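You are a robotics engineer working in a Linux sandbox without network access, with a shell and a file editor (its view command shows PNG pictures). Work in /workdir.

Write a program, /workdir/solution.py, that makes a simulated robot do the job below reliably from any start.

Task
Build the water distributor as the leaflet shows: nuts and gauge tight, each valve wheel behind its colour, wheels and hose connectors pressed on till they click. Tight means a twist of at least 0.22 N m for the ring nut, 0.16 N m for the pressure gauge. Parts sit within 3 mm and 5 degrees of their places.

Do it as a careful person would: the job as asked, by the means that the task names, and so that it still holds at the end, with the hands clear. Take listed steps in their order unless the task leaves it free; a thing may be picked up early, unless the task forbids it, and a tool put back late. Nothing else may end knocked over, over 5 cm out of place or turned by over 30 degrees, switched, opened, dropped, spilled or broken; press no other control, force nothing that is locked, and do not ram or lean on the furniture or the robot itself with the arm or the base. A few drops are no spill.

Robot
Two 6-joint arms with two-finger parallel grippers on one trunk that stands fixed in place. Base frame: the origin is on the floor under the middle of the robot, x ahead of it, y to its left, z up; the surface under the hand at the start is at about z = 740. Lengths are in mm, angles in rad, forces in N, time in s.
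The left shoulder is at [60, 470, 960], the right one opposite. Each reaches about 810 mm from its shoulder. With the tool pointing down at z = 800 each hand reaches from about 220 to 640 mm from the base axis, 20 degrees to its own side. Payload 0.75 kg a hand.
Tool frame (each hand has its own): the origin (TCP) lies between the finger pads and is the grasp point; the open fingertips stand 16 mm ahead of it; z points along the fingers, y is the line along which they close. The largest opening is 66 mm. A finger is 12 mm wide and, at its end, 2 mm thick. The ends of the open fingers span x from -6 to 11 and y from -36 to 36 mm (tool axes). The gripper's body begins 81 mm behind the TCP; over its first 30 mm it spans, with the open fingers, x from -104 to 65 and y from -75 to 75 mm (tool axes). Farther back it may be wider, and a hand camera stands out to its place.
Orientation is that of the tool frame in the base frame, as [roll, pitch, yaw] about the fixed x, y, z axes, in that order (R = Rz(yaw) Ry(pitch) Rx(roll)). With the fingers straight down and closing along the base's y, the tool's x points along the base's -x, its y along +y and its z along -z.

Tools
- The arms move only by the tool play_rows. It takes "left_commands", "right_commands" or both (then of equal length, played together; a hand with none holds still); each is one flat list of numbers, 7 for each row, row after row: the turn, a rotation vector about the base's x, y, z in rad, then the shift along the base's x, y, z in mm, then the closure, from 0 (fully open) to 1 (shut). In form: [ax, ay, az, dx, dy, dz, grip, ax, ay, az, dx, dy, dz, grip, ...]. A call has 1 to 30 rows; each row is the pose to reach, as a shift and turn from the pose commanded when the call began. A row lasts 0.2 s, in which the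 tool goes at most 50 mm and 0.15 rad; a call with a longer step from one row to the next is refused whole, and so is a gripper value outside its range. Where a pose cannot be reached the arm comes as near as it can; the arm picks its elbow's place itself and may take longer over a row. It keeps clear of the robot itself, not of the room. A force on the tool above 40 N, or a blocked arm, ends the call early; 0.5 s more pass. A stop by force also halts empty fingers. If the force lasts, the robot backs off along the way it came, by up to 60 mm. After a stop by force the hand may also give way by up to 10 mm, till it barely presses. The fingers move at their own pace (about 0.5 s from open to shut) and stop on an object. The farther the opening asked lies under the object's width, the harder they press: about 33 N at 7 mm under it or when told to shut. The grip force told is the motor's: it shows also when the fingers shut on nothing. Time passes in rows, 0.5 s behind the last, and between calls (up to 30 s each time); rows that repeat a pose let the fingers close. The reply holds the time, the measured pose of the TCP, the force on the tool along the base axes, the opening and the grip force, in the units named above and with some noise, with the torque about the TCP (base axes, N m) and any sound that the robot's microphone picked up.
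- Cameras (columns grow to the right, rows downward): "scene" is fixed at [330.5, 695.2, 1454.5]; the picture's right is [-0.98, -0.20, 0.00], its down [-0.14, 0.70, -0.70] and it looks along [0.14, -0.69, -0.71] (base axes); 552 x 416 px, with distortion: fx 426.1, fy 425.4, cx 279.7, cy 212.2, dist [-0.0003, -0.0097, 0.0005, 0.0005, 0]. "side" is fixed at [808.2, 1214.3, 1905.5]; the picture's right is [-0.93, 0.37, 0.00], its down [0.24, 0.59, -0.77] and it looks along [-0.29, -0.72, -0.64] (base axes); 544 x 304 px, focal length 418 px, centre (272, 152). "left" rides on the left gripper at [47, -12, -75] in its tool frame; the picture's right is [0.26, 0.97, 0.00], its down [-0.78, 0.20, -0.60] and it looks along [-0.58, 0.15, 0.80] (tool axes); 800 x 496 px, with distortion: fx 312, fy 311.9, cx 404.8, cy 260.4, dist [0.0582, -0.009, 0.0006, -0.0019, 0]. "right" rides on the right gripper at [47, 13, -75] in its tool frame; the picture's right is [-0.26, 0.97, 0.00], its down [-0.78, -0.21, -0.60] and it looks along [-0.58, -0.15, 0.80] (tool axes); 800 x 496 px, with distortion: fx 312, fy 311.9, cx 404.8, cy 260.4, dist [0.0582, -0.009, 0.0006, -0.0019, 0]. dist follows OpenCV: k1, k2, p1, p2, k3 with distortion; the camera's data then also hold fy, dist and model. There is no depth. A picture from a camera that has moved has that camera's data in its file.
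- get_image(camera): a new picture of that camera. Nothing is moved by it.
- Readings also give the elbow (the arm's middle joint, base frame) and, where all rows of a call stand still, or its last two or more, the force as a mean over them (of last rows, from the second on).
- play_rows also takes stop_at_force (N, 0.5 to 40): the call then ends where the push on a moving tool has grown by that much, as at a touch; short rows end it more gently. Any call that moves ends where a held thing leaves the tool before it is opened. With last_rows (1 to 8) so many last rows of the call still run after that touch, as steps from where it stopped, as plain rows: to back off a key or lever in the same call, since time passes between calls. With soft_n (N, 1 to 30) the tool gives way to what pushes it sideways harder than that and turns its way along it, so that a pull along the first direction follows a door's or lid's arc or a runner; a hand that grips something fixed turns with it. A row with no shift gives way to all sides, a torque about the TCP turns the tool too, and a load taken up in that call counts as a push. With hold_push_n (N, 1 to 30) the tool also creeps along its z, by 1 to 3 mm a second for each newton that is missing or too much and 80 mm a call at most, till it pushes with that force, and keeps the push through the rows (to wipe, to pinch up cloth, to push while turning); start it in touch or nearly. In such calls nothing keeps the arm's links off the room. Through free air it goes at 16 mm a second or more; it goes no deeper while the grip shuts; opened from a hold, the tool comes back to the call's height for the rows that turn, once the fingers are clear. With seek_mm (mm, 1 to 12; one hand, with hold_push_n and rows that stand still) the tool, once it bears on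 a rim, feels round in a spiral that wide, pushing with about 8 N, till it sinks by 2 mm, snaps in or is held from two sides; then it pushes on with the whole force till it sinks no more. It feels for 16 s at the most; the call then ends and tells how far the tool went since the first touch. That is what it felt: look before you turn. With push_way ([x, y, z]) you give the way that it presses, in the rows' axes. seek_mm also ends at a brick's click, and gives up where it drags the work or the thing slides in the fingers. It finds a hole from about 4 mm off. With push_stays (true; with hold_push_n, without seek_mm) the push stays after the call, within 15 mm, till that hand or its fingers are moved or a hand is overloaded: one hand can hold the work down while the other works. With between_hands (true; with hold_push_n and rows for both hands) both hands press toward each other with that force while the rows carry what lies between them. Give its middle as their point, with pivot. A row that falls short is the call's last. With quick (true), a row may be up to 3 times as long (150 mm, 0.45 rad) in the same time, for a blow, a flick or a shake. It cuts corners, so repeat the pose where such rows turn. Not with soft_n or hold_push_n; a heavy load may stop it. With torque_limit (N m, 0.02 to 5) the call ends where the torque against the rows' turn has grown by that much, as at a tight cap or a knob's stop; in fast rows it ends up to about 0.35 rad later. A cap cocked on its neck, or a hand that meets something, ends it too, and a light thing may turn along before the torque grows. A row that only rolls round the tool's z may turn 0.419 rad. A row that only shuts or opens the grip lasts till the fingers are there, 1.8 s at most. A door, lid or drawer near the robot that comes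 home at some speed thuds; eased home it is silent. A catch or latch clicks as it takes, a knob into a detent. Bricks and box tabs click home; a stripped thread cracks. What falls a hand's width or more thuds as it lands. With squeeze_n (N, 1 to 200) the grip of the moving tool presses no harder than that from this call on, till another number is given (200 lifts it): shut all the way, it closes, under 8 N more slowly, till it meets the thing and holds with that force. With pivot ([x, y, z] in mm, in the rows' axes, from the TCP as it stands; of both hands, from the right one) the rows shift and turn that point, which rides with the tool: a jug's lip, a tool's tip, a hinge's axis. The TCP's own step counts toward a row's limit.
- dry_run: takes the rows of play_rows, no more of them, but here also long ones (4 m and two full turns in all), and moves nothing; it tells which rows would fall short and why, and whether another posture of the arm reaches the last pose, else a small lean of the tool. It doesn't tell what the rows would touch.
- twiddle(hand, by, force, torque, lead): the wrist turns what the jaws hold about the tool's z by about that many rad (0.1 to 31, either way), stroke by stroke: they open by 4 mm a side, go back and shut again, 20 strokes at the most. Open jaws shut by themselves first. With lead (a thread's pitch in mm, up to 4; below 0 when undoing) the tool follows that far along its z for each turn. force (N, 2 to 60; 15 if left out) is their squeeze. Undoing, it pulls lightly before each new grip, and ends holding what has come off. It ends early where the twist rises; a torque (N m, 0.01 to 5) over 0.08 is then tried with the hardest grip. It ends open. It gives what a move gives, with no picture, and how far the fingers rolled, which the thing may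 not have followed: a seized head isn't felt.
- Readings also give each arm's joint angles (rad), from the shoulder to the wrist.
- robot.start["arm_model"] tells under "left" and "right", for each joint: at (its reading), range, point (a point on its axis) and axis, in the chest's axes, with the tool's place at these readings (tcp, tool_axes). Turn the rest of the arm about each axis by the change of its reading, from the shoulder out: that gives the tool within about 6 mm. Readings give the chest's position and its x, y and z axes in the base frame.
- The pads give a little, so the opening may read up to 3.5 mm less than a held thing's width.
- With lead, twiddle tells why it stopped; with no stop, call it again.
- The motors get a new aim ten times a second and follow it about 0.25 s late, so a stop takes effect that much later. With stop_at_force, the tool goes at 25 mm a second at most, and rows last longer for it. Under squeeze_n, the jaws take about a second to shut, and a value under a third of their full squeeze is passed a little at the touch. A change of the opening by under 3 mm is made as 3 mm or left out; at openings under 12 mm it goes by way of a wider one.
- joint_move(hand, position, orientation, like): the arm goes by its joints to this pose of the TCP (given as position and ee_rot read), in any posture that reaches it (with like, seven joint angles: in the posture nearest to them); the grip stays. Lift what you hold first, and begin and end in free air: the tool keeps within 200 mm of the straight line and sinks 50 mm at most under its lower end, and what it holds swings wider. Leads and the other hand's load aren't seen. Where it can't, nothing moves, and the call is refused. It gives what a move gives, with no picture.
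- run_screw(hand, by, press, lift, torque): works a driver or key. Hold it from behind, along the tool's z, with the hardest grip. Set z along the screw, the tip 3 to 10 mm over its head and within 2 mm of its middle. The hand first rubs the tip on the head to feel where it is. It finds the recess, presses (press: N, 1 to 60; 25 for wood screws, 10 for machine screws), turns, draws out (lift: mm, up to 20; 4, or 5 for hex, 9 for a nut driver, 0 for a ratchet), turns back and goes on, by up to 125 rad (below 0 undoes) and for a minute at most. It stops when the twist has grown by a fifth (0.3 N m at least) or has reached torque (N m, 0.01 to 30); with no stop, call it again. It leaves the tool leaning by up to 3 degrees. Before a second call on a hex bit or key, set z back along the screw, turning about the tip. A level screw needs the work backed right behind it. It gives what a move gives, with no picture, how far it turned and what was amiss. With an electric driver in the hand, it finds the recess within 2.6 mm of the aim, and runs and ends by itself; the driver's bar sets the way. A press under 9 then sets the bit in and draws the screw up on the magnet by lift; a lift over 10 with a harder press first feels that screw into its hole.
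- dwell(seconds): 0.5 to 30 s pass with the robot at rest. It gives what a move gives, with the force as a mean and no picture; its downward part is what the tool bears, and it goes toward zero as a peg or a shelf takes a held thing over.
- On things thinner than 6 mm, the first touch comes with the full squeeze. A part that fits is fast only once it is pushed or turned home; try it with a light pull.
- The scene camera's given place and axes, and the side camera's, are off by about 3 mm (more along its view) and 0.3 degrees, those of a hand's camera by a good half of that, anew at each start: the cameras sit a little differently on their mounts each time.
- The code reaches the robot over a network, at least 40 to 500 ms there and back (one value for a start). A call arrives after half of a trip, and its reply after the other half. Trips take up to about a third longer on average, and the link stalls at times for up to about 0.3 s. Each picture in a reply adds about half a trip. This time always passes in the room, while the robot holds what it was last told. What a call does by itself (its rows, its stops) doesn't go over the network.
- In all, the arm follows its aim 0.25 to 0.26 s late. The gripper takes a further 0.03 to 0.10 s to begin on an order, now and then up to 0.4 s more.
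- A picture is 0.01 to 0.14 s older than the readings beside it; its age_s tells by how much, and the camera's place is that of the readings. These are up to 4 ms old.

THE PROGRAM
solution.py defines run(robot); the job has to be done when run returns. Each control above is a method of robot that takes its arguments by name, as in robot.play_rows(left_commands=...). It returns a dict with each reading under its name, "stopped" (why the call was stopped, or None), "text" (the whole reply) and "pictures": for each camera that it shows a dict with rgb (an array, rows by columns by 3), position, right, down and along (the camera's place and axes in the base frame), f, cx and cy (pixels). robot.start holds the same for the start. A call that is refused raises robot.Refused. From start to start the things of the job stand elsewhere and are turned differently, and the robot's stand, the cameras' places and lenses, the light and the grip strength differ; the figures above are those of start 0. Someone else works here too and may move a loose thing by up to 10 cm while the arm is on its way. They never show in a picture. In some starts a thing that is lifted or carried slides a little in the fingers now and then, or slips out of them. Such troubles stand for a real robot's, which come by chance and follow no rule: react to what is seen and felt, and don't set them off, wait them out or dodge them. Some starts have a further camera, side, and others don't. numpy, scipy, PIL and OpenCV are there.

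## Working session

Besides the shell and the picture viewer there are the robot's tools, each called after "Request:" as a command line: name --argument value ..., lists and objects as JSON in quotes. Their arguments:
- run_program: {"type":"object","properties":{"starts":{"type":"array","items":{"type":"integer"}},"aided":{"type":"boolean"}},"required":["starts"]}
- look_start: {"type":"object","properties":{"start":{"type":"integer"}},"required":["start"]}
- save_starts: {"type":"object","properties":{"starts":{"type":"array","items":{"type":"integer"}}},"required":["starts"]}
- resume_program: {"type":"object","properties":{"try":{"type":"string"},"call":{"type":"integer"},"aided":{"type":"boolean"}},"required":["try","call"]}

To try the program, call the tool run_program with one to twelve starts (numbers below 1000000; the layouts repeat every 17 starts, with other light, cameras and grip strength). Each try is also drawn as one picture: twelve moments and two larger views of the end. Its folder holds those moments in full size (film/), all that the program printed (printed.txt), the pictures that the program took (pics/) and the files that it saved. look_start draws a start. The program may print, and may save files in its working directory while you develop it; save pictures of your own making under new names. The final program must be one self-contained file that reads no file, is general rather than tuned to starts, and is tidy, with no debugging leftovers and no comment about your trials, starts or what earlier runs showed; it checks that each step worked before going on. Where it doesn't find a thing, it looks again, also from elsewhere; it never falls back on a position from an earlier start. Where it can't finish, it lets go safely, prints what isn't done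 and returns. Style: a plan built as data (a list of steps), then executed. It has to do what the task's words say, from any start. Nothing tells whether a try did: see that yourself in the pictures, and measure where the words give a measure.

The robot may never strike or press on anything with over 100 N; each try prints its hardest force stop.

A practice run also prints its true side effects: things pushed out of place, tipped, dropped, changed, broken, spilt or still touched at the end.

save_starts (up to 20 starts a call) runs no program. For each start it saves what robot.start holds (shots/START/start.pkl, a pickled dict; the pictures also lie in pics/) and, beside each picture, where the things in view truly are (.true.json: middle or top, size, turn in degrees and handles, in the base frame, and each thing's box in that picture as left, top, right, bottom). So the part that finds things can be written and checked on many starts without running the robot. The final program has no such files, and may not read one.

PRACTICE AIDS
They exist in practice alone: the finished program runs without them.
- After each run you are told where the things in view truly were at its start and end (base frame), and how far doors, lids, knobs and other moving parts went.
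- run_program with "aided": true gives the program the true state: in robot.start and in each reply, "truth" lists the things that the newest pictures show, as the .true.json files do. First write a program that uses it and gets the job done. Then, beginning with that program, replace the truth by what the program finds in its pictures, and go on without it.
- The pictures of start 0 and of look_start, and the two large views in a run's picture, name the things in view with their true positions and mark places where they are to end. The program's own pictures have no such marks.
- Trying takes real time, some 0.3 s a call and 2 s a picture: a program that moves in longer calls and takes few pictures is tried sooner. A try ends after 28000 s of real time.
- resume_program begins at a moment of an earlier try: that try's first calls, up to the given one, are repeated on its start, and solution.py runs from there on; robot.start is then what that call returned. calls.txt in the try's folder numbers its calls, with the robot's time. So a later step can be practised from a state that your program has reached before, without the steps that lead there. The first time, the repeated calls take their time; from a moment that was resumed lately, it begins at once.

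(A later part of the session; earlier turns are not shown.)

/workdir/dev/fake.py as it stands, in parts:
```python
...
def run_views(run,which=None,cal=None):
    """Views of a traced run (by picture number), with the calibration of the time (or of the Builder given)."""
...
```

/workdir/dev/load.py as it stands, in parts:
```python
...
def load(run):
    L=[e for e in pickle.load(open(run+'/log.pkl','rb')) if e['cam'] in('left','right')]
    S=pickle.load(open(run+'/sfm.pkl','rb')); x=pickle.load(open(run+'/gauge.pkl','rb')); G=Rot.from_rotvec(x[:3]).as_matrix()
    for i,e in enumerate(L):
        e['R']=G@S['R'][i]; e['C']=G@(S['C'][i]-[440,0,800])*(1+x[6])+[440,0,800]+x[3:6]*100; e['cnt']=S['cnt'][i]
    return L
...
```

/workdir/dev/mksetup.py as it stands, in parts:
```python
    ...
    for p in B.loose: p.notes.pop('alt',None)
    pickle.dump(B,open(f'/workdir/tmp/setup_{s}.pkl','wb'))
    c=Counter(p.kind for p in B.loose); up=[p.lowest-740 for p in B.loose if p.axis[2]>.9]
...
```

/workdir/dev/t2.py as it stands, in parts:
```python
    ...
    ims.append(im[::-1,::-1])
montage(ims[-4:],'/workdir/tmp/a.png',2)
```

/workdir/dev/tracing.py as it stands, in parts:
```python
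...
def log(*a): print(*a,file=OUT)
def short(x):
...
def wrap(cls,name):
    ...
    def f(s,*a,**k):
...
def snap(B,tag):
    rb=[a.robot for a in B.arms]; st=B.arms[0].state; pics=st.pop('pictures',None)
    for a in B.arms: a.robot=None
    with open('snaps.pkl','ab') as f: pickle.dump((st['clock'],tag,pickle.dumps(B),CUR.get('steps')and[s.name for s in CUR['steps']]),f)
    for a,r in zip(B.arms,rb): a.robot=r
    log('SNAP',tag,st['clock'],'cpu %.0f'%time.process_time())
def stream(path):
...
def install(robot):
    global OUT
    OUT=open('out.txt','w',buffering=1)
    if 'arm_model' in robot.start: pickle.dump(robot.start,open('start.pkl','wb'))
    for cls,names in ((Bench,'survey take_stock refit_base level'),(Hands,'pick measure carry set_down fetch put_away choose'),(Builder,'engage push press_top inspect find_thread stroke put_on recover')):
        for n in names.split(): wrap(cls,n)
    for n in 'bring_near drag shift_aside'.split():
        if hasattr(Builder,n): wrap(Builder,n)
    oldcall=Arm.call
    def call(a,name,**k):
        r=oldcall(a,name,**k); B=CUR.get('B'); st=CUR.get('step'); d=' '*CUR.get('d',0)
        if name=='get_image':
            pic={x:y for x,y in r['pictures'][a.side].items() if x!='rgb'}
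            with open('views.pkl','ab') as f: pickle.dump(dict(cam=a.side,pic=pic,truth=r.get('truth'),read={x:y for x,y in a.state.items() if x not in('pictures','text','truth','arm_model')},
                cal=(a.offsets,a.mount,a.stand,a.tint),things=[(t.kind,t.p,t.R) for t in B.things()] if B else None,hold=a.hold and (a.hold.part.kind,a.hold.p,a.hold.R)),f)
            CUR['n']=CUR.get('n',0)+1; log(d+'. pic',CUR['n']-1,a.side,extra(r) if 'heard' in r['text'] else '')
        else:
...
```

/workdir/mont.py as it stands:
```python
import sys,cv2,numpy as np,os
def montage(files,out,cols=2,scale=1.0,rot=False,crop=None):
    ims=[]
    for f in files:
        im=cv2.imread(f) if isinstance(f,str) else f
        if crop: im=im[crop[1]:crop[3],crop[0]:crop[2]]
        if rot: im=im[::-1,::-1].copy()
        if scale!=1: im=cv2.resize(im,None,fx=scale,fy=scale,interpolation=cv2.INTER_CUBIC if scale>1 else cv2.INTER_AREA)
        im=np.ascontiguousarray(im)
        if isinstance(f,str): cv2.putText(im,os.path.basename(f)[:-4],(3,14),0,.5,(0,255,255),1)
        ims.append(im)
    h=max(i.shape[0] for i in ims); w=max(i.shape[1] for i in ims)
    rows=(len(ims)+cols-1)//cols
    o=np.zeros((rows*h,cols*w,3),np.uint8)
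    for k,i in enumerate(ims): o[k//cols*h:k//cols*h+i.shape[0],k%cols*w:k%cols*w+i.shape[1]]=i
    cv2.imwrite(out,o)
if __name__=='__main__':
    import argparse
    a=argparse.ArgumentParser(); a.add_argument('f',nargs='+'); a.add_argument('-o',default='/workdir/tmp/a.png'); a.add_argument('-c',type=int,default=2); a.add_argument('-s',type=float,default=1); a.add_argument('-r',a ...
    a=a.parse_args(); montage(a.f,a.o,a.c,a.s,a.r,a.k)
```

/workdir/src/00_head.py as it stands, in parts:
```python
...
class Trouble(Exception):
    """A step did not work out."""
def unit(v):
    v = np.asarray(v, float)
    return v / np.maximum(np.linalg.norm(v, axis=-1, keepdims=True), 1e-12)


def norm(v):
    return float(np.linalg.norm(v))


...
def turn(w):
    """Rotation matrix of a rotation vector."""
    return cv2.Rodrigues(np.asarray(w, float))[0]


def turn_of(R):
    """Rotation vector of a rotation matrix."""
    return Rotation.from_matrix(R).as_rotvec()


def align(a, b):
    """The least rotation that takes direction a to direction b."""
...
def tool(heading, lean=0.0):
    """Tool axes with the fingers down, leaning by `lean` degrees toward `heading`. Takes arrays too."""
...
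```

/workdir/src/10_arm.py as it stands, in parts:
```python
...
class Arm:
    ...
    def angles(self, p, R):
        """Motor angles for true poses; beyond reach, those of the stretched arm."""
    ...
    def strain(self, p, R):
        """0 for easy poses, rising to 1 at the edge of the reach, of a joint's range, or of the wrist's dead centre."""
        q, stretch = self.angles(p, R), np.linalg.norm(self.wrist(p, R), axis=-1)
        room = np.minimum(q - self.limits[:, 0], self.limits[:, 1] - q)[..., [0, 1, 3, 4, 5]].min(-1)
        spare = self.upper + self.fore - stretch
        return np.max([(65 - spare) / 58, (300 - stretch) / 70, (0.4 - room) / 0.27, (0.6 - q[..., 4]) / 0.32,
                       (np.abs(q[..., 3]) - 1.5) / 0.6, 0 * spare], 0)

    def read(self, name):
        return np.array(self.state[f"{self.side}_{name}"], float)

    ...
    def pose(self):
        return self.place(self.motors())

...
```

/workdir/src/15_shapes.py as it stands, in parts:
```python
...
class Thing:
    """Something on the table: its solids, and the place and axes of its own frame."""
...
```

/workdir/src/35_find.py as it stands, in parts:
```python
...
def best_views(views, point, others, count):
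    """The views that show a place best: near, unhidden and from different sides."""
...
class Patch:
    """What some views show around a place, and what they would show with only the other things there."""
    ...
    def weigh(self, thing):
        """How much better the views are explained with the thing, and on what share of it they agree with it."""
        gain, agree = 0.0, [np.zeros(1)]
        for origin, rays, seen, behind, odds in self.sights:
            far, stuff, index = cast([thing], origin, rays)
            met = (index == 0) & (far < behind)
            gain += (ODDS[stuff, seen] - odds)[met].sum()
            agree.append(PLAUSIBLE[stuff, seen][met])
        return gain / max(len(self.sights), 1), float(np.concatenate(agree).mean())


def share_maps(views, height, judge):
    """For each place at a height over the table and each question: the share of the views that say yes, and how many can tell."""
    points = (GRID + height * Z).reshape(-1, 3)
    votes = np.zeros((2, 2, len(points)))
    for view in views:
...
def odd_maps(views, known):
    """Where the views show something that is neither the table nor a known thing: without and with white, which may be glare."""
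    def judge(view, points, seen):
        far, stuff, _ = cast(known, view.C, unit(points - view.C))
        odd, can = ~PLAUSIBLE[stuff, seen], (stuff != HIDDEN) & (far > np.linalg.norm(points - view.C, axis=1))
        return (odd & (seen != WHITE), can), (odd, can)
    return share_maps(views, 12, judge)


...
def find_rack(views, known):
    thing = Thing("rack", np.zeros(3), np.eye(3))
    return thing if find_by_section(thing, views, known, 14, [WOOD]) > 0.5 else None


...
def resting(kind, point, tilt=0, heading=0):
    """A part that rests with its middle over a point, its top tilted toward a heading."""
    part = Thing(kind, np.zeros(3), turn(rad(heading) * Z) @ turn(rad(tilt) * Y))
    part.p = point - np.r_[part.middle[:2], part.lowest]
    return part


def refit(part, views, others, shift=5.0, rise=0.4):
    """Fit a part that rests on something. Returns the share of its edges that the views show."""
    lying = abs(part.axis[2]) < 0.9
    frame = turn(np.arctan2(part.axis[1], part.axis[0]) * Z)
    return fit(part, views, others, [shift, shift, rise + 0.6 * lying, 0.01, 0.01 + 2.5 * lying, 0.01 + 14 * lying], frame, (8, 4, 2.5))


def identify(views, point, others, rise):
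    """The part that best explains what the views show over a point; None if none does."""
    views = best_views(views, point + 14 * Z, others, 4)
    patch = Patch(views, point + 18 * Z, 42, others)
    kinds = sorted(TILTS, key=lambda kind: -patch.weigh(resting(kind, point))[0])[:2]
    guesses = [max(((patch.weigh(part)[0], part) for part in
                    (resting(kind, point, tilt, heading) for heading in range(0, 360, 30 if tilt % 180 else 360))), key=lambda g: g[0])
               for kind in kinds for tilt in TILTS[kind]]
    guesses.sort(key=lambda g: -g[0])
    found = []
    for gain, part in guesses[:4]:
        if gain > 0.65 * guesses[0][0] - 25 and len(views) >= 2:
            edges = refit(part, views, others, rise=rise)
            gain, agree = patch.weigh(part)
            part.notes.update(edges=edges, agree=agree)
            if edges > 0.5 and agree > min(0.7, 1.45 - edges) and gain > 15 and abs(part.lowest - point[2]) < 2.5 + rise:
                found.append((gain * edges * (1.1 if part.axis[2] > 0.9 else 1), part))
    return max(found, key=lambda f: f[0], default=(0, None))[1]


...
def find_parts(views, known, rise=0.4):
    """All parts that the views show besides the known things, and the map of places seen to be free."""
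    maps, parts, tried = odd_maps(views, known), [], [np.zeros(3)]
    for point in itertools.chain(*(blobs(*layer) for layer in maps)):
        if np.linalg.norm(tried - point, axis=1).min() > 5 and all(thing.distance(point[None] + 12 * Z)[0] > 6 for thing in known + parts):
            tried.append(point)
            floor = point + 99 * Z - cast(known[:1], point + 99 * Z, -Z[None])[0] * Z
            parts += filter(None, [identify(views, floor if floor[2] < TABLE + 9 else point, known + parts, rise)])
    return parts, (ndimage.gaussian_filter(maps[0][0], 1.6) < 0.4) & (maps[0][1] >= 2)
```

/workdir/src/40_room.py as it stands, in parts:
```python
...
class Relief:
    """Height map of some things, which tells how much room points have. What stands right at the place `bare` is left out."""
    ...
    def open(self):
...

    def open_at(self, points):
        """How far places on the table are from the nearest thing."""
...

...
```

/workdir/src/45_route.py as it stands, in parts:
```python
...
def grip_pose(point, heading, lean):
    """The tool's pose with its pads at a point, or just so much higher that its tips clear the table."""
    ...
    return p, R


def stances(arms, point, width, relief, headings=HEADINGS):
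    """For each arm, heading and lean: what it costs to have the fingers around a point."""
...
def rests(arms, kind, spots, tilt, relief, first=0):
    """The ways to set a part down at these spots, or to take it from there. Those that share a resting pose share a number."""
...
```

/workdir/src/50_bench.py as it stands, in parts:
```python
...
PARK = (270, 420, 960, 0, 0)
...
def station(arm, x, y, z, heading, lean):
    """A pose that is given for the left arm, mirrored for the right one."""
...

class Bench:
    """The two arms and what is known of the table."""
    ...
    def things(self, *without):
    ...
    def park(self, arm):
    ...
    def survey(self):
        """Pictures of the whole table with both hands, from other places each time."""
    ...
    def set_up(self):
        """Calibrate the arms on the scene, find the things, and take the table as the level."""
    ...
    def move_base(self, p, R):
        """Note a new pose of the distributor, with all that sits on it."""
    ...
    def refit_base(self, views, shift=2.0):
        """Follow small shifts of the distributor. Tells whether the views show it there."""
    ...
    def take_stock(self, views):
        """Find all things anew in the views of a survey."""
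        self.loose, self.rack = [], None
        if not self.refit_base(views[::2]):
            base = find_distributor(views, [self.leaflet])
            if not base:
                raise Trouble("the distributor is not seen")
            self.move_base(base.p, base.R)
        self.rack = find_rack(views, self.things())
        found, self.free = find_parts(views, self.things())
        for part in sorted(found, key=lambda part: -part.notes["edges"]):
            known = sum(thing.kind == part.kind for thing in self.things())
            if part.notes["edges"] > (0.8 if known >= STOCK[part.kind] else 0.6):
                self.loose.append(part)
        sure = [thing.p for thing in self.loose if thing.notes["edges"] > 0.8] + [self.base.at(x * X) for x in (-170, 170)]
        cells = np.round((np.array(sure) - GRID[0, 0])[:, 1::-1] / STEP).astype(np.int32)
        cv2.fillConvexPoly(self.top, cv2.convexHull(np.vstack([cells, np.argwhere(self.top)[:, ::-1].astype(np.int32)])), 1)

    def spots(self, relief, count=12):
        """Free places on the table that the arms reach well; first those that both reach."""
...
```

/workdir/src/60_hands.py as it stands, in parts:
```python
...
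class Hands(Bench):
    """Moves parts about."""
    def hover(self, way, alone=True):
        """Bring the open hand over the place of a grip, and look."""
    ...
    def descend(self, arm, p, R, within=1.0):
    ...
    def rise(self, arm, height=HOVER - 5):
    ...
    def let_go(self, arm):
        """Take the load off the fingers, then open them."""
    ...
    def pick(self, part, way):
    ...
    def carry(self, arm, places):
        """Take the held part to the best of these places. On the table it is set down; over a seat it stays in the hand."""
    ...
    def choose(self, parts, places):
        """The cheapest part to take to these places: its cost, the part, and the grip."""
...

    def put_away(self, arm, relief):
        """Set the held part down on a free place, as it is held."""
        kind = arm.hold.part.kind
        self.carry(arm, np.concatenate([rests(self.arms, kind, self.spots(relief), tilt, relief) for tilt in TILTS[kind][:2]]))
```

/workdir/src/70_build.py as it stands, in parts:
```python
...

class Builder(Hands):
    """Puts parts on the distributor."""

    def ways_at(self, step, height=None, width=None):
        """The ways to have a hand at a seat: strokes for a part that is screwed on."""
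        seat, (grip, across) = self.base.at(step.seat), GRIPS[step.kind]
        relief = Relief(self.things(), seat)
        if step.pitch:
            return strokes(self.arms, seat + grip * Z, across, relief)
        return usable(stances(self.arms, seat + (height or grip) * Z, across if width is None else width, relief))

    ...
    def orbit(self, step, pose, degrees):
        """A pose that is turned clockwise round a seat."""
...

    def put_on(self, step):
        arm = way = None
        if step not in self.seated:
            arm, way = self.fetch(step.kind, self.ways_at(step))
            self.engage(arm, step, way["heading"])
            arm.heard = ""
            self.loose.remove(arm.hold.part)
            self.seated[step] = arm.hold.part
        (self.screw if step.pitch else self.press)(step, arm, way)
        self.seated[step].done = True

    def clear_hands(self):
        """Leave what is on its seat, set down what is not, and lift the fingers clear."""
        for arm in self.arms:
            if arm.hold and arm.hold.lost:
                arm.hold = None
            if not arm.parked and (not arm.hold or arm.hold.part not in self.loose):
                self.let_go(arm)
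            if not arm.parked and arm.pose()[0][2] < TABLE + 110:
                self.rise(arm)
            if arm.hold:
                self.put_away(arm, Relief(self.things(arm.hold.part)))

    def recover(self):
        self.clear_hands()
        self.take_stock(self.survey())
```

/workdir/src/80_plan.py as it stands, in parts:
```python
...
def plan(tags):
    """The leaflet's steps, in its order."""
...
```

```bash
cd /workdir && python3 - <<'E'
p='src/35_find.py'; s=open(p).read()
s=s.replace("without and with white, which may be glare","with and without white, which may be glare")
s=s.replace("return (odd & (seen != WHITE), can), (odd, can)","return (odd, can), (odd & (seen != WHITE), can)")
s=s.replace("(ndimage.gaussian_filter(maps[0][0], 1.6) < 0.4) & (maps[0][1] >= 2)","(ndimage.gaussian_filter(maps[1][0], 1.6) < 0.4) & (maps[1][1] >= 2)")
open(p,'w').write(s)
E
(python3 dev/mksetup.py 0 1 2 3 4 5 6 7 8 > tmp/m1.txt &  python3 dev/mksetup.py 9 10 11 12 13 14 15 16 > tmp/m2.txt; wait); cat tmp/m1.txt tmp/m2.txt | cut -c1-110
```

```text
0 17 {} rack tilts [('ins', 105), ('con', 93), ('con', 93)] mine 0.82 a 0.82 z -0.2 0.3 stand 0.11 red spots 1
1 17 {} rack tilts [('con', 93)] mine 0.87 a 0.81 z -0.2 0.1 stand 0.35 red spots 12 [121.  47.   3.] 11s
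2 17 {} rack tilts [('con', 93), ('con', 94)] mine 0.85 a 0.83 z -0.1 0.1 stand 0.27 red spots 12 [ 177. -113.
3 17 {} rack tilts [('con', 93)] mine 0.80 a 0.85 z -0.2 0.2 stand 0.22 red spots 12 [ 198. -103.    2.] 12s
4 17 {} rack tilts [('con', 94)] mine 0.80 a 0.79 z -0.1 0.3 stand 0.34 red spots 12 [100. -15.  -3.] 10s
5 17 {} rack tilts [] mine 0.80 a 0.80 z -0.2 0.3 stand 0.02 red spots 12 [168.  45.  -0.] 11s
6 17 {} rack tilts [] mine 0.80 a 0.84 z -0.1 0.2 stand 0.48 red spots 12 [176. -18.   5.] 10s
7 17 {} rack tilts [('con', 93)] mine 0.87 a 0.79 z -0.2 0.2 stand 0.34 red spots 12 [129. -69.   2.] 11s
8 17 {} rack tilts [('con', 93), ('con', 94)] mine 0.73 a 0.78 z -0.1 0.1 stand 0.07 red spots 12 [110.  33.  
9 17 {} rack tilts [('con', 93)] mine 0.88 a 0.82 z -0.1 0.1 stand 0.17 red spots 12 [182.   2.   1.] 10s
10 17 {} rack tilts [('con', 93)] mine 0.85 a 0.79 z -0.1 0.4 stand 0.15 red spots 12 [176. -99.  -1.] 9s
11 17 {} rack tilts [('con', 93), ('con', 94)] mine 0.84 a 0.76 z -0.2 0.2 stand 0.31 red spots 12 [124.  35. 
12 17 {} rack tilts [('con', 93)] mine 0.83 a 0.74 z -0.1 0.2 stand 0.37 red spots 12 [212. -24.   2.] 11s
13 17 {} rack tilts [('con', 93), ('con', 93)] mine 0.84 a 0.81 z -0.3 0.1 stand 0.40 red spots 12 [151.  58. 
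14 16 {'insert': 3} rack tilts [('con', 93)] mine 0.89 a 0.77 z -0.1 0.3 stand 0.12 red spots 10 [198.  47.  -
15 17 {} rack tilts [('ins', 105), ('con', 94)] mine 0.88 a 0.81 z -0.1 0.1 stand 0.10 red spots 12 [112.  66.
16 17 {} rack tilts [('con', 94)] mine 0.87 a 0.82 z -0.1 0.2 stand 0.22 red spots 11 [142. 105.  -3.] 10s
```

```bash
cd /workdir && cat > tmp/x.py <<'E'
import sys; sys.path.insert(0,'/workdir/dev')
from dims import *
import tracing,lib
B=pickle.load(open('tmp/setup_14.pkl','rb')); arms,V=run_views('031_start14',cal=B)
print([tracing.short(p) for p in B.loose if p.kind=='insert'])
known=[B.base,B.leaflet,B.rack]
old=lib.identify
def idf(v,pt,o,r):
    p=old(v,pt,o,r)
    if pt[0]<300 and -30<pt[1]<100: print(pt,p and (tracing.short(p),{k:v for k,v in p.notes.items() if k in('edges','gain','agree')}))
    return p
lib.identify=idf
find_parts(V,known)
for pt in ((266,2),(265,3),(264,1),(276,66),(275,64)):
    point=np.r_[pt,740.]; views=best_views(V,point+14*Z,known,4); patch=Patch(views,point+18*Z,42,known)
    print(pt,[v.n for v in views],[(k[:5],round(patch.weigh(resting(k,point))[0])) for k in TILTS], old(V,point,known,.4) is not None)
E
python3 tmp/x.py
```

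```text
['insert[284.2 307.8 740.3] t0', 'insert[586.4 144.1 740. ] t0', 'insert[276.1  65.7 740.1] t0']
[263.5    4.11 740.  ] None
[268.25  60.23 740.  ] None
[251.79  51.17 740.  ] None
[196.29   2.64 740.  ] None
[248.73  88.03 740.  ] None
[276.88  64.04 740.  ] ('insert[276.1  65.7 740.1] t0', {'edges': 0.9133858267716536, 'agree': 0.7990430622009569})
(266, 2) [22, 7, 25, 4] [('inser', 68), ('nut', -175), ('gauge', -77), ('conne', -158), ('red w', -126), ('blue ', -152), ('yello', -88), ('white', -12)] True
(265, 3) [22, 7, 25, 4] [('inser', 68), ('nut', -168), ('gauge', -68), ('conne', -152), ('red w', -119), ('blue ', -143), ('yello', -75), ('white', -7)] True
(264, 1) [22, 7, 25, 4] [('inser', 48), ('nut', -167), ('gauge', -66), ('conne', -153), ('red w', -122), ('blue ', -144), ('yello', -80), ('white', 0)] True
(276, 66) [0, 7, 22, 9] [('inser', 116), ('nut', -177), ('gauge', -73), ('conne', -200), ('red w', -131), ('blue ', -157), ('yello', -84), ('white', -11)] True
(275, 64) [0, 7, 22, 9] [('inser', 103), ('nut', -162), ('gauge', -46), ('conne', -184), ('red w', -119), ('blue ', -144), ('yello', -66), ('white', 1)] True
```

```bash
cd /workdir && cat > tmp/x.py <<'E'
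import sys; sys.path.insert(0,'/workdir/dev')
from dims import *
import tracing,lib
B=pickle.load(open('tmp/setup_14.pkl','rb')); arms,V=run_views('031_start14',cal=B)
known=[B.base,B.leaflet,B.rack]
for pt in ((263.5,4.11),(268.25,60.23),(262,6),(270,-2)):
    point=np.r_[pt,740.]; views=best_views(V,point+14*Z,known,4); patch=Patch(views,point+18*Z,42,known)
    print(pt,[v.n for v in views],[(k[:5],round(patch.weigh(resting(k,point))[0])) for k in TILTS])
    t=resting('insert',point); print(refit(t,views,known),patch.weigh(t),t.p)
E
python3 tmp/x.py
```

```text
(263.5, 4.11) [22, 7, 25, 4] [('inser', 44), ('nut', -164), ('gauge', -60), ('conne', -156), ('red w', -124), ('blue ', -142), ('yello', -76), ('white', 5)]
0.7216494845360825 (np.float64(24.61657283338932), 0.4715909090909091) [263.25   7.34 739.99]
(268.25, 60.23) [0, 7, 22, 9] [('inser', 15), ('nut', -112), ('gauge', 63), ('conne', -142), ('red w', -99), ('blue ', -105), ('yello', -35), ('white', 83)]
0.5454545454545454 (np.float64(-9.257291397508318), 0.32989690721649484) [266.88  57.74 739.99]
(262, 6) [22, 7, 4, 25] [('inser', 27), ('nut', -149), ('gauge', -40), ('conne', -143), ('red w', -117), ('blue ', -133), ('yello', -66), ('white', 18)]
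0.711340206185567 (np.float64(25.264139624750776), 0.47126436781609193) [261.43   6.11 740.04]
(270, -2) [22, 7, 29, 25] [('inser', 60), ('nut', -187), ('gauge', -111), ('conne', -194), ('red w', -141), ('blue ', -165), ('yello', -108), ('white', -30)]
0.9545454545454546 (np.float64(74.23243113706381), 0.639751552795031) [266.47   2.07 740.02]
```

```bash
cd /workdir && python3 - <<'E'
p='src/35_find.py'; s=open(p).read()
s=s.replace('''        return gain / max(len(self.sights), 1), float(np.concatenate(agree).mean())
''','''        return gain / max(len(self.sights), 1), float(np.concatenate(agree).mean())

    def centre(self, thing):
        """Slide a thing to where it explains the views best."""
        for shift in (4 * X, 4 * Y, 3 * X, 3 * Y, 1.5 * X, 1.5 * Y):
            thing.p = max((thing.p + k * shift for k in (0, 1, -1)), key=lambda p: self.weigh(Thing(thing.kind, p, thing.R))[0])
''')
s=s.replace('''            edges = refit(part, views, others, rise=rise)
''','''            patch.centre(part)
            edges = refit(part, views, others, rise=rise)
''')
s=s.replace("np.linalg.norm(tried - point, axis=1).min() > 5","np.linalg.norm(tried - point, axis=1).min() > 3")
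open(p,'w').write(s)
E
(python3 dev/mksetup.py 0 1 2 3 4 5 6 7 8 > tmp/m1.txt &  python3 dev/mksetup.py 9 10 11 12 13 14 15 16 > tmp/m2.txt; wait); cat tmp/m1.txt tmp/m2.txt | sed 's/rack tilts//; s/stand.*]//'
```

```text
0 17 {}  [('ins', 105), ('con', 93), ('con', 93)] mine 0.82 a 0.82 z -0.2 0.4  11s
1 17 {}  [('con', 93)] mine 0.88 a 0.81 z -0.2 0.1  14s
2 17 {}  [('con', 93), ('con', 94)] mine 0.86 a 0.83 z -0.1 0.1  11s
3 17 {}  [('con', 94)] mine 0.81 a 0.86 z -0.2 0.2  14s
4 17 {}  [('con', 94)] mine 0.79 a 0.79 z -0.1 0.3  11s
5 17 {}  [] mine 0.81 a 0.81 z -0.2 0.3  11s
6 17 {}  [] mine 0.81 a 0.84 z -0.1 0.2  11s
7 17 {}  [('con', 93)] mine 0.87 a 0.79 z -0.2 0.2  13s
8 17 {}  [('con', 93), ('con', 94)] mine 0.74 a 0.78 z -0.1 0.1  12s
9 17 {}  [('con', 93)] mine 0.87 a 0.82 z -0.1 0.1  12s
10 17 {}  [('con', 93)] mine 0.85 a 0.79 z -0.1 0.4  11s
11 17 {}  [('con', 93), ('con', 94)] mine 0.83 a 0.77 z -0.2 0.2  9s
12 17 {}  [('con', 93)] mine 0.83 a 0.74 z -0.1 0.2  12s
13 17 {}  [('con', 93), ('con', 93)] mine 0.84 a 0.81 z -0.3 0.1  10s
14 17 {}  [('con', 93)] mine 0.89 a 0.61 z -0.1 0.3  14s
15 17 {}  [('ins', 105), ('con', 94)] mine 0.87 a 0.81 z -0.1 0.1  11s
16 17 {}  [('con', 94)] mine 0.88 a 0.82 z -0.1 0.2  12s
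```

```bash
cd /workdir && cat > tmp/x.py <<'E'
import sys; sys.path.insert(0,'/workdir/dev')
from dims import *
import tracing,lib
ims=[]
for s in range(17):
    B=pickle.load(open(f'tmp/setup_{s}.pkl','rb')); b=B.base
    d=[min(norm((b.at(q)-a.shoulder)[:2]) for a in B.arms) for q in SOCKETS+[STUD]]
    steps=plan(b.notes['tags']); W=[B.ways_at(st) for st in steps[4:9]]
    print(s,np.round(d),[(int(w[w['cost'].argmin()]['sweep']),round(w['cost'].min(),1),int(w[w['cost'].argmin()]['lean'])) if len(w) else None for w in W])
    if max(d)>660:
        h=Relief(B.things()).rings[...,0]; im=cv2.applyColorMap(np.uint8(np.clip((h-730)*3,0,255)),cv2.COLORMAP_JET)[40:360,120:600][::-1,::-1].copy(); cv2.putText(im,str(s),(5,25),0,.8,(255,255,255),2); ims.append(im)
montage(ims,'tmp/a.png',3)
E
python3 tmp/x.py | sed 's/np.float64//g'
```

```text
0 [629. 590. 549. 514. 579.] [(115, (3.3), 28), (140, (2.5), 16), (140, (2.0), 4), (140, (1.9), 0), (140, (1.7), 16)]
1 [663. 704. 663. 624. 626.] [(75, (4.4), 36), (35, (7.7), 44), (75, (4.4), 36), (115, (3.2), 28), (115, (2.4), 28)]
2 [567. 604. 646. 658. 535.] [(140, (2.2), 8), (135, (2.8), 20), (95, (3.8), 32), (85, (4.1), 36), (140, (1.5), 0)]
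3 [546. 589. 614. 564. 509.] [(140, (2.0), 4), (140, (2.5), 16), (125, (3.0), 24), (140, (2.2), 8), (140, (1.5), 0)]
4 [659. 694. 732. 718. 630.] [(85, (4.2), 36), (55, (5.9), 44), None, None, (115, (2.5), 28)]
5 [548. 592. 616. 569. 508.] [(140, (2.0), 4), (140, (2.6), 16), (125, (3.0), 24), (140, (2.2), 12), (140, (1.5), 0)]
6 [646. 690. 653. 616. 605.] [(95, (3.8), 32), (55, (5.8), 44), (90, (4.0), 36), (125, (3.0), 24), (135, (2.0), 24)]
7 [615. 656. 642. 599. 578.] [(125, (3.0), 24), (85, (4.2), 36), (100, (3.6), 32), (140, (2.7), 20), (140, (1.7), 16)]
8 [707. 696. 653. 615. 672.] [(30, (8.6), 44), (50, (6.3), 44), (90, (4.1), 36), (125, (3.0), 24), (75, (3.8), 40)]
9 [561. 599. 640. 630. 530.] [(140, (2.1), 8), (140, (2.7), 20), (100, (3.6), 32), (110, (3.4), 28), (140, (1.5), 0)]
10 [628. 672. 631. 590. 588.] [(110, (3.3), 28), (75, (4.7), 40), (110, (3.4), 28), (140, (2.5), 16), (140, (1.8), 20)]
11 [614. 660. 663. 625. 573.] [(125, (3.0), 24), (85, (4.2), 36), (80, (4.3), 36), (115, (3.2), 28), (140, (1.7), 12)]
12 [642. 596. 554. 518. 619.] [(100, (3.7), 32), (140, (2.6), 20), (140, (2.1), 8), (140, (1.9), 0), (125, (2.2), 28)]
13 [567. 615. 666. 635. 522.] [(140, (2.2), 8), (120, (3.0), 24), (75, (4.5), 36), (110, (3.5), 32), (140, (1.5), 0)]
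14 [611. 603. 556. 513. 566.] [(130, (2.9), 24), (140, (2.8), 20), (140, (2.1), 8), (140, (1.9), 0), (140, (1.6), 12)]
15 [681. 696. 653. 615. 644.] [(65, (5.1), 40), (50, (6.3), 44), (90, (4.1), 36), (125, (3.0), 24), (100, (2.8), 32)]
16 [680. 680. 635. 594. 645.] [(60, (5.2), 40), (65, (5.1), 40), (110, (3.5), 32), (140, (2.6), 20), (100, (2.8), 32)]
```

View /workdir/tmp/a.png

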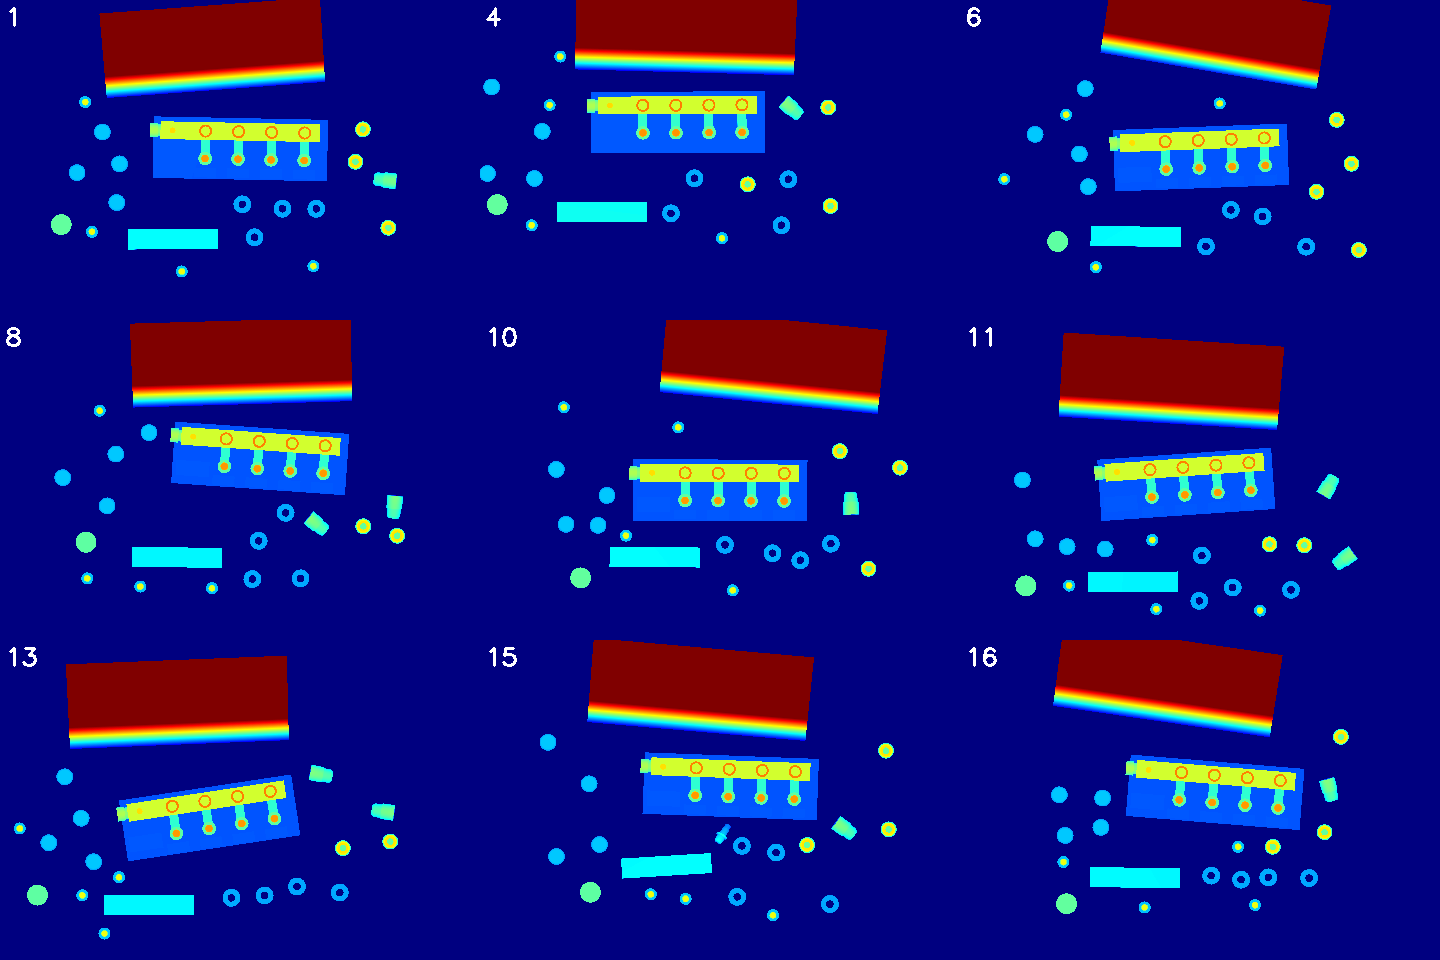

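```bash
cd /workdir && cat > src/65_drag.py <<'E'
# ---------------------------------------------------------------- drawing the distributor within reach

EASY_REACH = 650.0
FULL_REACH = 670.0
OUTLINE = np.stack(np.broadcast_arrays(*np.meshgrid(np.linspace(-179, 177, 41), np.linspace(-62, 62, 14)), 0), -1).reshape(-1, 3)


class Mover(Hands):
    """Moves the distributor, where the hands could not turn its nuts."""

    def farthest(self, p, R):
        """How far the worst thread would be from the nearer shoulder."""
        threads = p + np.array(SOCKETS + [STUD]) @ R.T
        return np.min([np.linalg.norm((threads - arm.shoulder)[:, :2], axis=1) for arm in self.arms], 0).max()

    def better_place(self):
        """A pose for the distributor that is within reach and near, and the loose parts on the way there."""
        base, fixed = self.base, Relief([thing for thing in (self.leaflet, self.rack) if thing])
        middles = np.array([part.middle for part in self.loose]).reshape(-1, 3) * [1, 1, 0] + (TABLE + 4) * Z
        choices = []
        for dx, dy, yaw in itertools.product(range(-90, 1, 6), range(-48, 49, 8), range(-9, 10, 3)):
            p, R = base.p + [dx, dy, 0], turn(rad(yaw) * Z) @ base.R
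            if fixed.open_at(p + OUTLINE @ R.T).min() > 12:
                local = np.abs((middles - p) @ R)[:, :2] - [179, 62]
                blocked = np.linalg.norm(np.maximum(local, 0), axis=1) < 27
                cost = max(self.farthest(p, R) - EASY_REACH, 0) + np.hypot(dx, dy) / 4 + abs(yaw) / 2 + 5 * blocked.sum()
                choices.append((cost, p, R, list(itertools.compress(self.loose, blocked))))
        if not choices:
            raise Trouble("there is no room to draw the distributor near")
        return min(choices, key=lambda choice: choice[0])[1:]

    def shift_aside(self, part, keep_free):
        places = self.rest_places(part.kind, Relief(self.things() + [keep_free]))
        cost, part, way = self.choose([part], places)
        if cost > NO_WAY:
            raise Trouble("a part that is in the way cannot be moved")
        self.carry(self.pick(part, way), places)

    def drag(self, p, R):
        """Hold the outer nipples, and draw them along in turn till the distributor has this pose."""
        holds = []
        for arm in self.arms:
            k = min((0, 3), key=lambda k: norm(self.base.at(NIPPLES[k]) - arm.shoulder))
            start, end = self.base.at(NIPPLES[k] - 9 * Z), p + R @ (NIPPLES[k] - 9 * Z)
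            ways = stances([arm], start, 15, Relief(self.things(), start))
            ways["arm"] = self.arms.index(arm)
            ways["cost"] += 3 * arm.strain(*grip_pose(end, ways["heading"], ways["lean"])) ** 4
            ways["cost"] += 2 * np.abs(tool(ways["heading"])[..., 0] @ unit(end - start))
            way = ways.ravel()[ways["cost"].argmin()]
            if not np.isfinite(way["cost"]):
                raise Trouble("the distributor cannot be gripped")
            self.refit_base([self.hover(way, alone=not holds)[1]])
            start = self.base.at(NIPPLES[k] - 9 * Z)
            arm.fingers(15 + GAP)
            self.descend(arm, *grip_pose(start, way["heading"], way["lean"]))
            self.pinch(arm, 15)
            holds.append((arm, *arm.pose(), start, end - start, np.zeros(3)))
        count = int(max(norm(hold[4]) for hold in holds) / 6) + 1
        for share in np.minimum(np.arange(1, count + 5) / count, 1):
            for arm, at, axes, _, shift, pull in holds:
                arm.play([(at + share * shift, axes)], force=pull)
                pull += 0.3 * (at + share * shift - arm.pose()[0]) * [1, 1, 0]
                pull *= min(1, 13 / max(norm(pull), 1))
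            if min(arm.width for arm in self.arms) < 10:
                break
        before = np.array([hold[3] for hold in holds])
        after = before + [(arm.pose()[0] - at) * [1, 1, 0] for arm, at, *_ in holds]
        for arm in self.arms:
            arm.play([arm.pose()])
        for arm in self.arms:
            self.let_go(arm)
            self.rise(arm)
            arm.fingers(OPENING)
        spin = align(before[1] - before[0], after[1] - after[0])
        self.move_base(after.mean(0) + spin @ (self.base.p - before.mean(0)), spin @ self.base.R)
        if not self.refit_base([self.look(arm) for arm in self.arms], 3):
            raise Trouble("the distributor did not follow the hands")

    def bring_near(self):
        if self.farthest(self.base.p, self.base.R) > FULL_REACH:
            p, R, blocking = self.better_place()
            if self.farthest(p, R) < self.farthest(self.base.p, self.base.R) - 8:
                for part in blocking:
                    self.shift_aside(part, Thing("distributor", p, R, self.base.solids))
                self.drag(p, R)
E
python3 - <<'E'
p='/workdir/src/60_hands.py'; s=open(p).read()
a=s.index('    def put_away')
s=s[:a]+'''    def rest_places(self, kind, relief):
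        """The ways to set a part down on a free place, standing rather than lying."""
        places = np.concatenate([rests(self.arms, kind, self.spots(relief), tilt, relief) for tilt in TILTS[kind][:2]])
        places["total"] += 3 * (places["slant"] != places["lean"])
        return places
'''
open(p,'w').write(s)
p='/workdir/src/70_build.py'; s=open(p).read()
s=s.replace("class Builder(Hands):","class Builder(Mover):")
s=s.replace("self.put_away(arm, Relief(self.things(arm.hold.part)))","self.carry(arm, self.rest_places(arm.hold.part.kind, Relief(self.things(arm.hold.part))))")
s=s.replace('''    def put_on(self, step):
        arm = way = None
''','''    def put_on(self, step):
        arm = way = None
        if step.pitch or step.kind == "insert":
            self.bring_near()
''')
s=s.replace('''        self.clear_hands()
        self.take_stock(self.survey())
''','''        """Free the hands and look at everything anew."""
        self.clear_hands()
        self.take_stock(self.survey())

    def achieve(self, step, refusal, tries=6):
        """Do a step; after a mishap, look again and go on from what is seen."""
        for attempt in range(tries):
            try:
                if attempt:
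                    self.recover()
                return self.put_on(step)
            except (Trouble, refusal) as trouble:
                print(f"{step.name}: {trouble}")
        raise Trouble(f"{step.name} failed {tries} times")
''')
open(p,'w').write(s)
p='/workdir/src/50_bench.py'; s=open(p).read()
s=s.replace('''        self.rack = find_rack(views, self.things())
''','''        for step, part in list(self.seated.items()):
            others = self.things(part)
            if not part.done and Patch(best_views(views, part.middle, others, 4), part.middle, 30, others).weigh(part)[0] < 0:
                del self.seated[step]
        self.rack = find_rack(views, self.things())
''')
open(p,'w').write(s)
E
cat >> src/80_plan.py <<'E'


def run(robot):
    builder, steps = Builder(robot), plan(COLOURS)
    try:
        builder.set_up()
        steps = plan(builder.base.notes["tags"])
        for step in steps:
            builder.achieve(step, robot.Refused)
    except (Trouble, robot.Refused) as trouble:
        print(f"Stopped: {trouble}")
    try:
        builder.clear_hands()
        for arm in builder.arms:
            builder.park(arm)
    except (Trouble, robot.Refused) as trouble:
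        print(f"The hands are not clear: {trouble}")
    left = [step.name for step in steps if not (step in builder.seated and builder.seated[step].done)]
    print(f"Not done: {', '.join(left)}." if left else "The distributor is built.")
E
cat > dev/sim.py <<'E'
"""Ideal-kinematics run of the planner on the saved set-ups."""
import sys; sys.path.insert(0,'/workdir/dev')
import tracing,lib
from tracing import *
VERB='-v' in sys.argv
S={}
Arm.motors=lambda a:a.q
def play(a,poses,**k):
    B=S['B']; part=a.hold and a.hold.part
    for p,R in poses:
        a.q=a.angles(p,R); S['rows']+=1
        e=norm(a.pose()[0]-p); lim=np.minimum(a.q-a.limits[:,0],a.limits[:,1]-a.q).min()
        if e>.5 or lim<0.02 or a.q[4]<.15: S['bad'].append(('reach',S['step'],round(e),round(lim,2),round(a.q[4],2)))
    S['calls']+=1; a.heard='snap'
    return dict(stopped=None)
Arm.play=play; Arm.hang=lambda a:None
Arm.width=property(lambda a:a.w)
def fingers(a,w,**k): a.w=w; S['calls']+=1
Arm.fingers=fingers
def pinch(B,a,w): a.w=w
Hands.pinch=pinch
class V: pass
def look(B,a): S['pics']+=1; v=V(); v.p,v.tool=a.pose(); return v
Bench.look=look; Bench.refit_base=lambda *a:True; lib.fit=lambda *a,**k:1
class P:
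    def __init__(s,*a): pass
    def weigh(s,t): return 100,1
lib.Patch=P
def push(B,a,p,R): a.play([(p,R)])
Builder.push=push
def stroke(B,a,st,sweep,pace):
    p,R=a.pose(); a.play([B.orbit(st,(p,R),x) for x in np.linspace(0,sweep,8)]); return sweep,pace<3
Builder.stroke=stroke
def note(cls,n,f):
    old=getattr(cls,n)
    def g(B,*a,**k):
        r=old(B,*a,**k); S['tr'].append(f(B,a,r)); return r
    setattr(cls,n,g)
note(Hands,'pick',lambda B,a,r:'%s(l%d s%d c%.0f)'%('LR'[a[1]['arm']],a[1]['lean'],a[1]['slant'],a[1]['cost']))
note(Hands,'carry',lambda B,a,r:'=l%d c%.0f'%(r['lean'],r['cost']) if r['rest']<0 else '>(l%d c%.0f)'%(r['lean'],r['cost']))
note(Mover,'drag',lambda B,a,r:'DRAG %s %.0f far %.0f'%(np.round(a[0]-S['p0'])[:2],np.degrees(turn_of(a[1]@S['R0'].T)[2]),B.farthest(*a)))
for s in [int(x) for x in sys.argv[1:] if x[0]!='-'] or range(17):
    B=pickle.load(open(f'/workdir/tmp/setup_{s}.pkl','rb')); B.__class__=Builder; S.update(B=B,rows=0,calls=0,pics=0,bad=[],p0=B.base.p,R0=B.base.R); t=time.process_time()
    for a in B.arms: a.q=a.angles(*station(a,*PARK)); a.w=66; a.parked=True; a.hold=None
    out=[]; hops=0; worst=0
    for st in plan(B.base.notes['tags']):
        S['tr']=[]; S['step']=st.name
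        try: B.put_on(st)
        except Trouble as e:
            S['tr'].append('!!'+str(e)); print(s,st.name,*S['tr'])
            for a in B.arms: a.hold=None; a.q=a.angles(*station(a,*PARK))
        hops+=sum(x[0]=='>' for x in S['tr']); 
        if VERB or any('DRAG' in x for x in S['tr']): print('  ',st.name,*S['tr'])
    print(s,'hops',hops,'rows',S['rows'],'calls',S['calls'],'pics',S['pics'],'cpu %.0f'%(time.process_time()-t),len(S['bad']),S['bad'][:3],flush=True)
E
python3 dev/sim.py -v 5 0 4
```

```text
   insert 1 L(l-4 s-4 c0) =l-4 c0
   insert 2 L(l16 s16 c0) =l16 c0
   insert 3 L(l28 s28 c0) =l28 c1
   insert 4 L(l32 s32 c2) =l32 c2Traceback (most recent call last):
  File "/workdir/dev/sim.py", line 48, in <module>
    try: B.put_on(st)
         ~~~~~~~~^^^^
  File "/workdir/src/70_build.py", line 181, in put_on
    (self.screw if step.pitch else self.press)(step, arm, way)
    ~~~~~~~~~~~~~~~~~~~~~~~~~~~~~~~~~~~~~~~~~~^^^^^^^^^^^^^^^^
  File "/workdir/src/70_build.py", line 135, in screw
    best = ways[ways["cost"].argmin()]
                ~~~~~~~~~~~~~~~~~~~^^
ValueError: attempt to get argmin of an empty sequence
```

```bash
cd /workdir && sed -i 's/relief = Relief(self.things(), seat)/relief = Relief(self.things(self.seated.get(step)), seat)/' src/70_build.py && python3 dev/sim.py -v 5 0 4
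```

```text
   insert 1 L(l-4 s-4 c0) =l-4 c0
   insert 2 L(l16 s16 c0) =l16 c0
   insert 3 L(l28 s28 c0) =l28 c1
   insert 4 L(l32 s32 c2) =l32 c2
   ring nut 1 L(l4 s4 c0) =l4 c2
   ring nut 2 L(l16 s16 c0) =l16 c3
   ring nut 3 R(l24 s24 c0) =l24 c3
   ring nut 4 R(l8 s8 c0) =l8 c2
   pressure gauge L(l-4 s-4 c0) =l-4 c1
   red wheel L(l-4 s-4 c0) =l-4 c0
   blue wheel L(l16 s16 c0) =l16 c0
   yellow wheel L(l28 s28 c0) =l28 c1
   white wheel L(l36 s36 c1) =l36 c1
   hose connector 1 R(l40 s40 c1) =l40 c2
   hose connector 2 R(l28 s28 c0) =l28 c1
   hose connector 3 R(l28 s28 c1) =l28 c0
   hose connector 4 R(l44 s44 c3) =l44 c1
5 hops 0 rows 2433 calls 339 pics 51 cpu 7 0 []
   insert 1 L(l-24 s-24 c0) =l-24 c0
   insert 2 R(l16 s16 c0) =l16 c0
   insert 3 R(l48 s-56 c2) =l-56 c1
   insert 4 R(l-44 s-44 c5) =l-44 c1
   ring nut 1 L(l28 s28 c0) =l28 c3
   ring nut 2 R(l16 s16 c0) =l16 c3
   ring nut 3 R(l4 s4 c0) =l4 c2
   ring nut 4 R(l0 s0 c0) =l0 c2
   pressure gauge L(l16 s16 c0) =l16 c2
   red wheel L(l28 s28 c0) =l28 c1
   blue wheel L(l40 s40 c1) =l40 c1
   yellow wheel L(l-12 s-12 c0) >(l-12 c1) R(l-4 s-4 c0) =l-4 c0
   white wheel L(l-12 s-12 c0) >(l-12 c1) R(l0 s0 c0) =l0 c0
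   hose connector 1 R(l16 s16 c0) =l16 c0
   hose connector 2 R(l-8 s-8 c1) =l-8 c0
   hose connector 3 R(l-36 s57 c1) =l56 c1
   hose connector 4 R(l0 s-92 c0) >(l0 c0) R(l48 s-46 c1) =l-44 c1
0 hops 3 rows 2827 calls 376 pics 57 cpu 13 0 []
   insert 1 L(l-20 s-20 c1) >(l-20 c1) R(l20 s20 c0) >(l20 c1) DRAG [-90.  16.] -6 far 650 L(l12 s12 c0) =l12 c0
   insert 2 L(l20 s20 c0) =l20 c0
   insert 3 L(l28 s28 c0) =l28 c1
   insert 4 L(l40 s40 c2) =l40 c1
   ring nut 1 L(l12 s12 c0) =l12 c2
   ring nut 2 L(l20 s20 c0) =l20 c3
   ring nut 3 L(l36 s36 c2) =l36 c6
   ring nut 4 R(l32 s32 c1) =l32 c4
   pressure gauge L(l8 s8 c0) =l8 c2
   red wheel L(l-24 s-24 c1) =l-24 c0
   blue wheel L(l20 s20 c0) =l20 c0
   yellow wheel L(l32 s32 c1) =l32 c1
   white wheel L(l40 s40 c1) =l40 c1
   hose connector 1 R(l16 s16 c0) >(l16 c0) L(l-8 s-8 c0) =l-8 c0
   hose connector 2 R(l16 s16 c0) >(l16 c0) L(l12 s12 c0) =l12 c0
   hose connector 3 R(l36 s36 c1) =l36 c1
   hose connector 4 R(l44 s-49 c2) =l-48 c1
4 hops 4 rows 2983 calls 490 pics 64 cpu 12 0 []
```

```bash
cd /workdir && python3 - <<'E'
p='dev/tracing.py'; s=open(p).read()
s=s.replace("fetch put_away choose","fetch")
s=s.replace('''    for n in 'bring_near drag shift_aside'.split():
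        if hasattr(Builder,n): wrap(Builder,n)
''','''    for n in 'drag shift_aside'.split(): wrap(Mover,n)
''')
s+='''
def finish(B,first=None,last=None,tries=2):
    """Run the plan on from a set-up or restored builder."""
    CUR['B']=B; steps=plan(B.base.notes['tags']); names={s.name:s for s in steps}
    B.seated={names[s.name]:p for s,p in B.seated.items()}
    try:
        for st in steps:
            if first and st.name!=first: continue
            first=None
            if not (st in B.seated and B.seated[st].done): B.achieve(st,B.arms[0].robot.Refused,tries)
            if st.name==last: break
    except Trouble as e: print('STOP',e)
    except Exception: log(traceback.format_exc()); print('CRASH',traceback.format_exc()[-300:])
    snap(B,'end')
    try:
        B.clear_hands()
        for a in B.arms: B.park(a)
    except Trouble as e: print('clear',e)
    print('done',sum(p.done for p in B.seated.values()),'cpu %.0f'%time.process_time())
'''
open(p,'w').write(s)
E
cat > solution.py <<'E'
import sys; sys.path.insert(0,'/workdir/dev')
from tracing import *
def run(robot):
    install(robot); B=Builder(robot); B.set_up(); finish(B)
E
```

```text
(no output)
```

Request:
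run_program --starts '[5]' --aided true

```text
start 5: the program ran to its end; ended at 558 s after 231 calls; force stops 0; side effects: none; picture: runs/032_start5/film.png
truly, at the start (base frame, mm): water distributor middle [444.0, 48.0, 767.0], turned -91.0 degrees; valve insert middle [429.0, 484.0, 761.0], turned 47.0 degrees; valve insert middle [567.0, 24.0, 761.0], turned 123.0 degrees; valve insert middle [265.0, 235.0, 761.0], turned 138.0 degrees; valve insert middle [427.0, 263.0, 761.0], turned 41.0 degrees; ring nut middle [313.0, 19.0, 747.0], turned 46.0 degrees; ring nut middle [296.0, -45.0, 747.0], turned -83.0 degrees; ring nut middle [399.0, -173.0, 747.0], turned -109.0 degrees; ring nut middle [305.0, -141.0, 747.0], turned -57.0 degrees; pressure gauge middle [298.0, 315.0, 755.0], turned -59.0 degrees; red valve wheel middle [500.0, 386.0, 749.0], turned -59.0 degrees; blue valve wheel middle [373.0, 304.0, 749.0], turned 6.0 degrees; yellow valve wheel middle [519.0, 287.0, 749.0], turned -117.0 degrees; white valve wheel middle [309.0, 389.0, 749.0], turned -74.0 degrees; hose connector middle [550.0, -69.0, 762.0], turned -85.0 degrees; hose connector middle [361.0, -295.0, 762.0], turned -74.0 degrees
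truly, at the end (base frame, mm): water distributor middle [444.0, 48.0, 767.0], turned -91.0 degrees; valve insert middle [429.0, 484.0, 761.0], turned 47.0 degrees; valve insert middle [567.0, 24.0, 761.0], turned 123.0 degrees; valve insert middle [443.0, 330.0, 761.0], turned 136.0 degrees; valve insert middle [439.0, 266.0, 761.0], turned 45.0 degrees; ring nut middle [313.0, 19.0, 747.0], turned 46.0 degrees; ring nut middle [296.0, -45.0, 747.0], turned -83.0 degrees; ring nut middle [399.0, -173.0, 747.0], turned -109.0 degrees; ring nut middle [305.0, -141.0, 747.0], turned -57.0 degrees; pressure gauge middle [298.0, 315.0, 755.0], turned -59.0 degrees; red valve wheel middle [500.0, 386.0, 749.0], turned -59.0 degrees; blue valve wheel middle [373.0, 304.0, 749.0], turned 6.0 degrees; yellow valve wheel middle [519.0, 287.0, 749.0], turned -117.0 degrees; white valve wheel middle [309.0, 389.0, 749.0], turned -74.0 degrees; hose connector middle [550.0, -69.0, 762.0], turned -85.0 degrees; hose connector middle [361.0, -295.0, 762.0], turned -74.0 degrees
insert 1: the insert does not go on
insert 1: the insert does not go on
STOP insert 1 failed 2 times
done 0 cpu 35
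```

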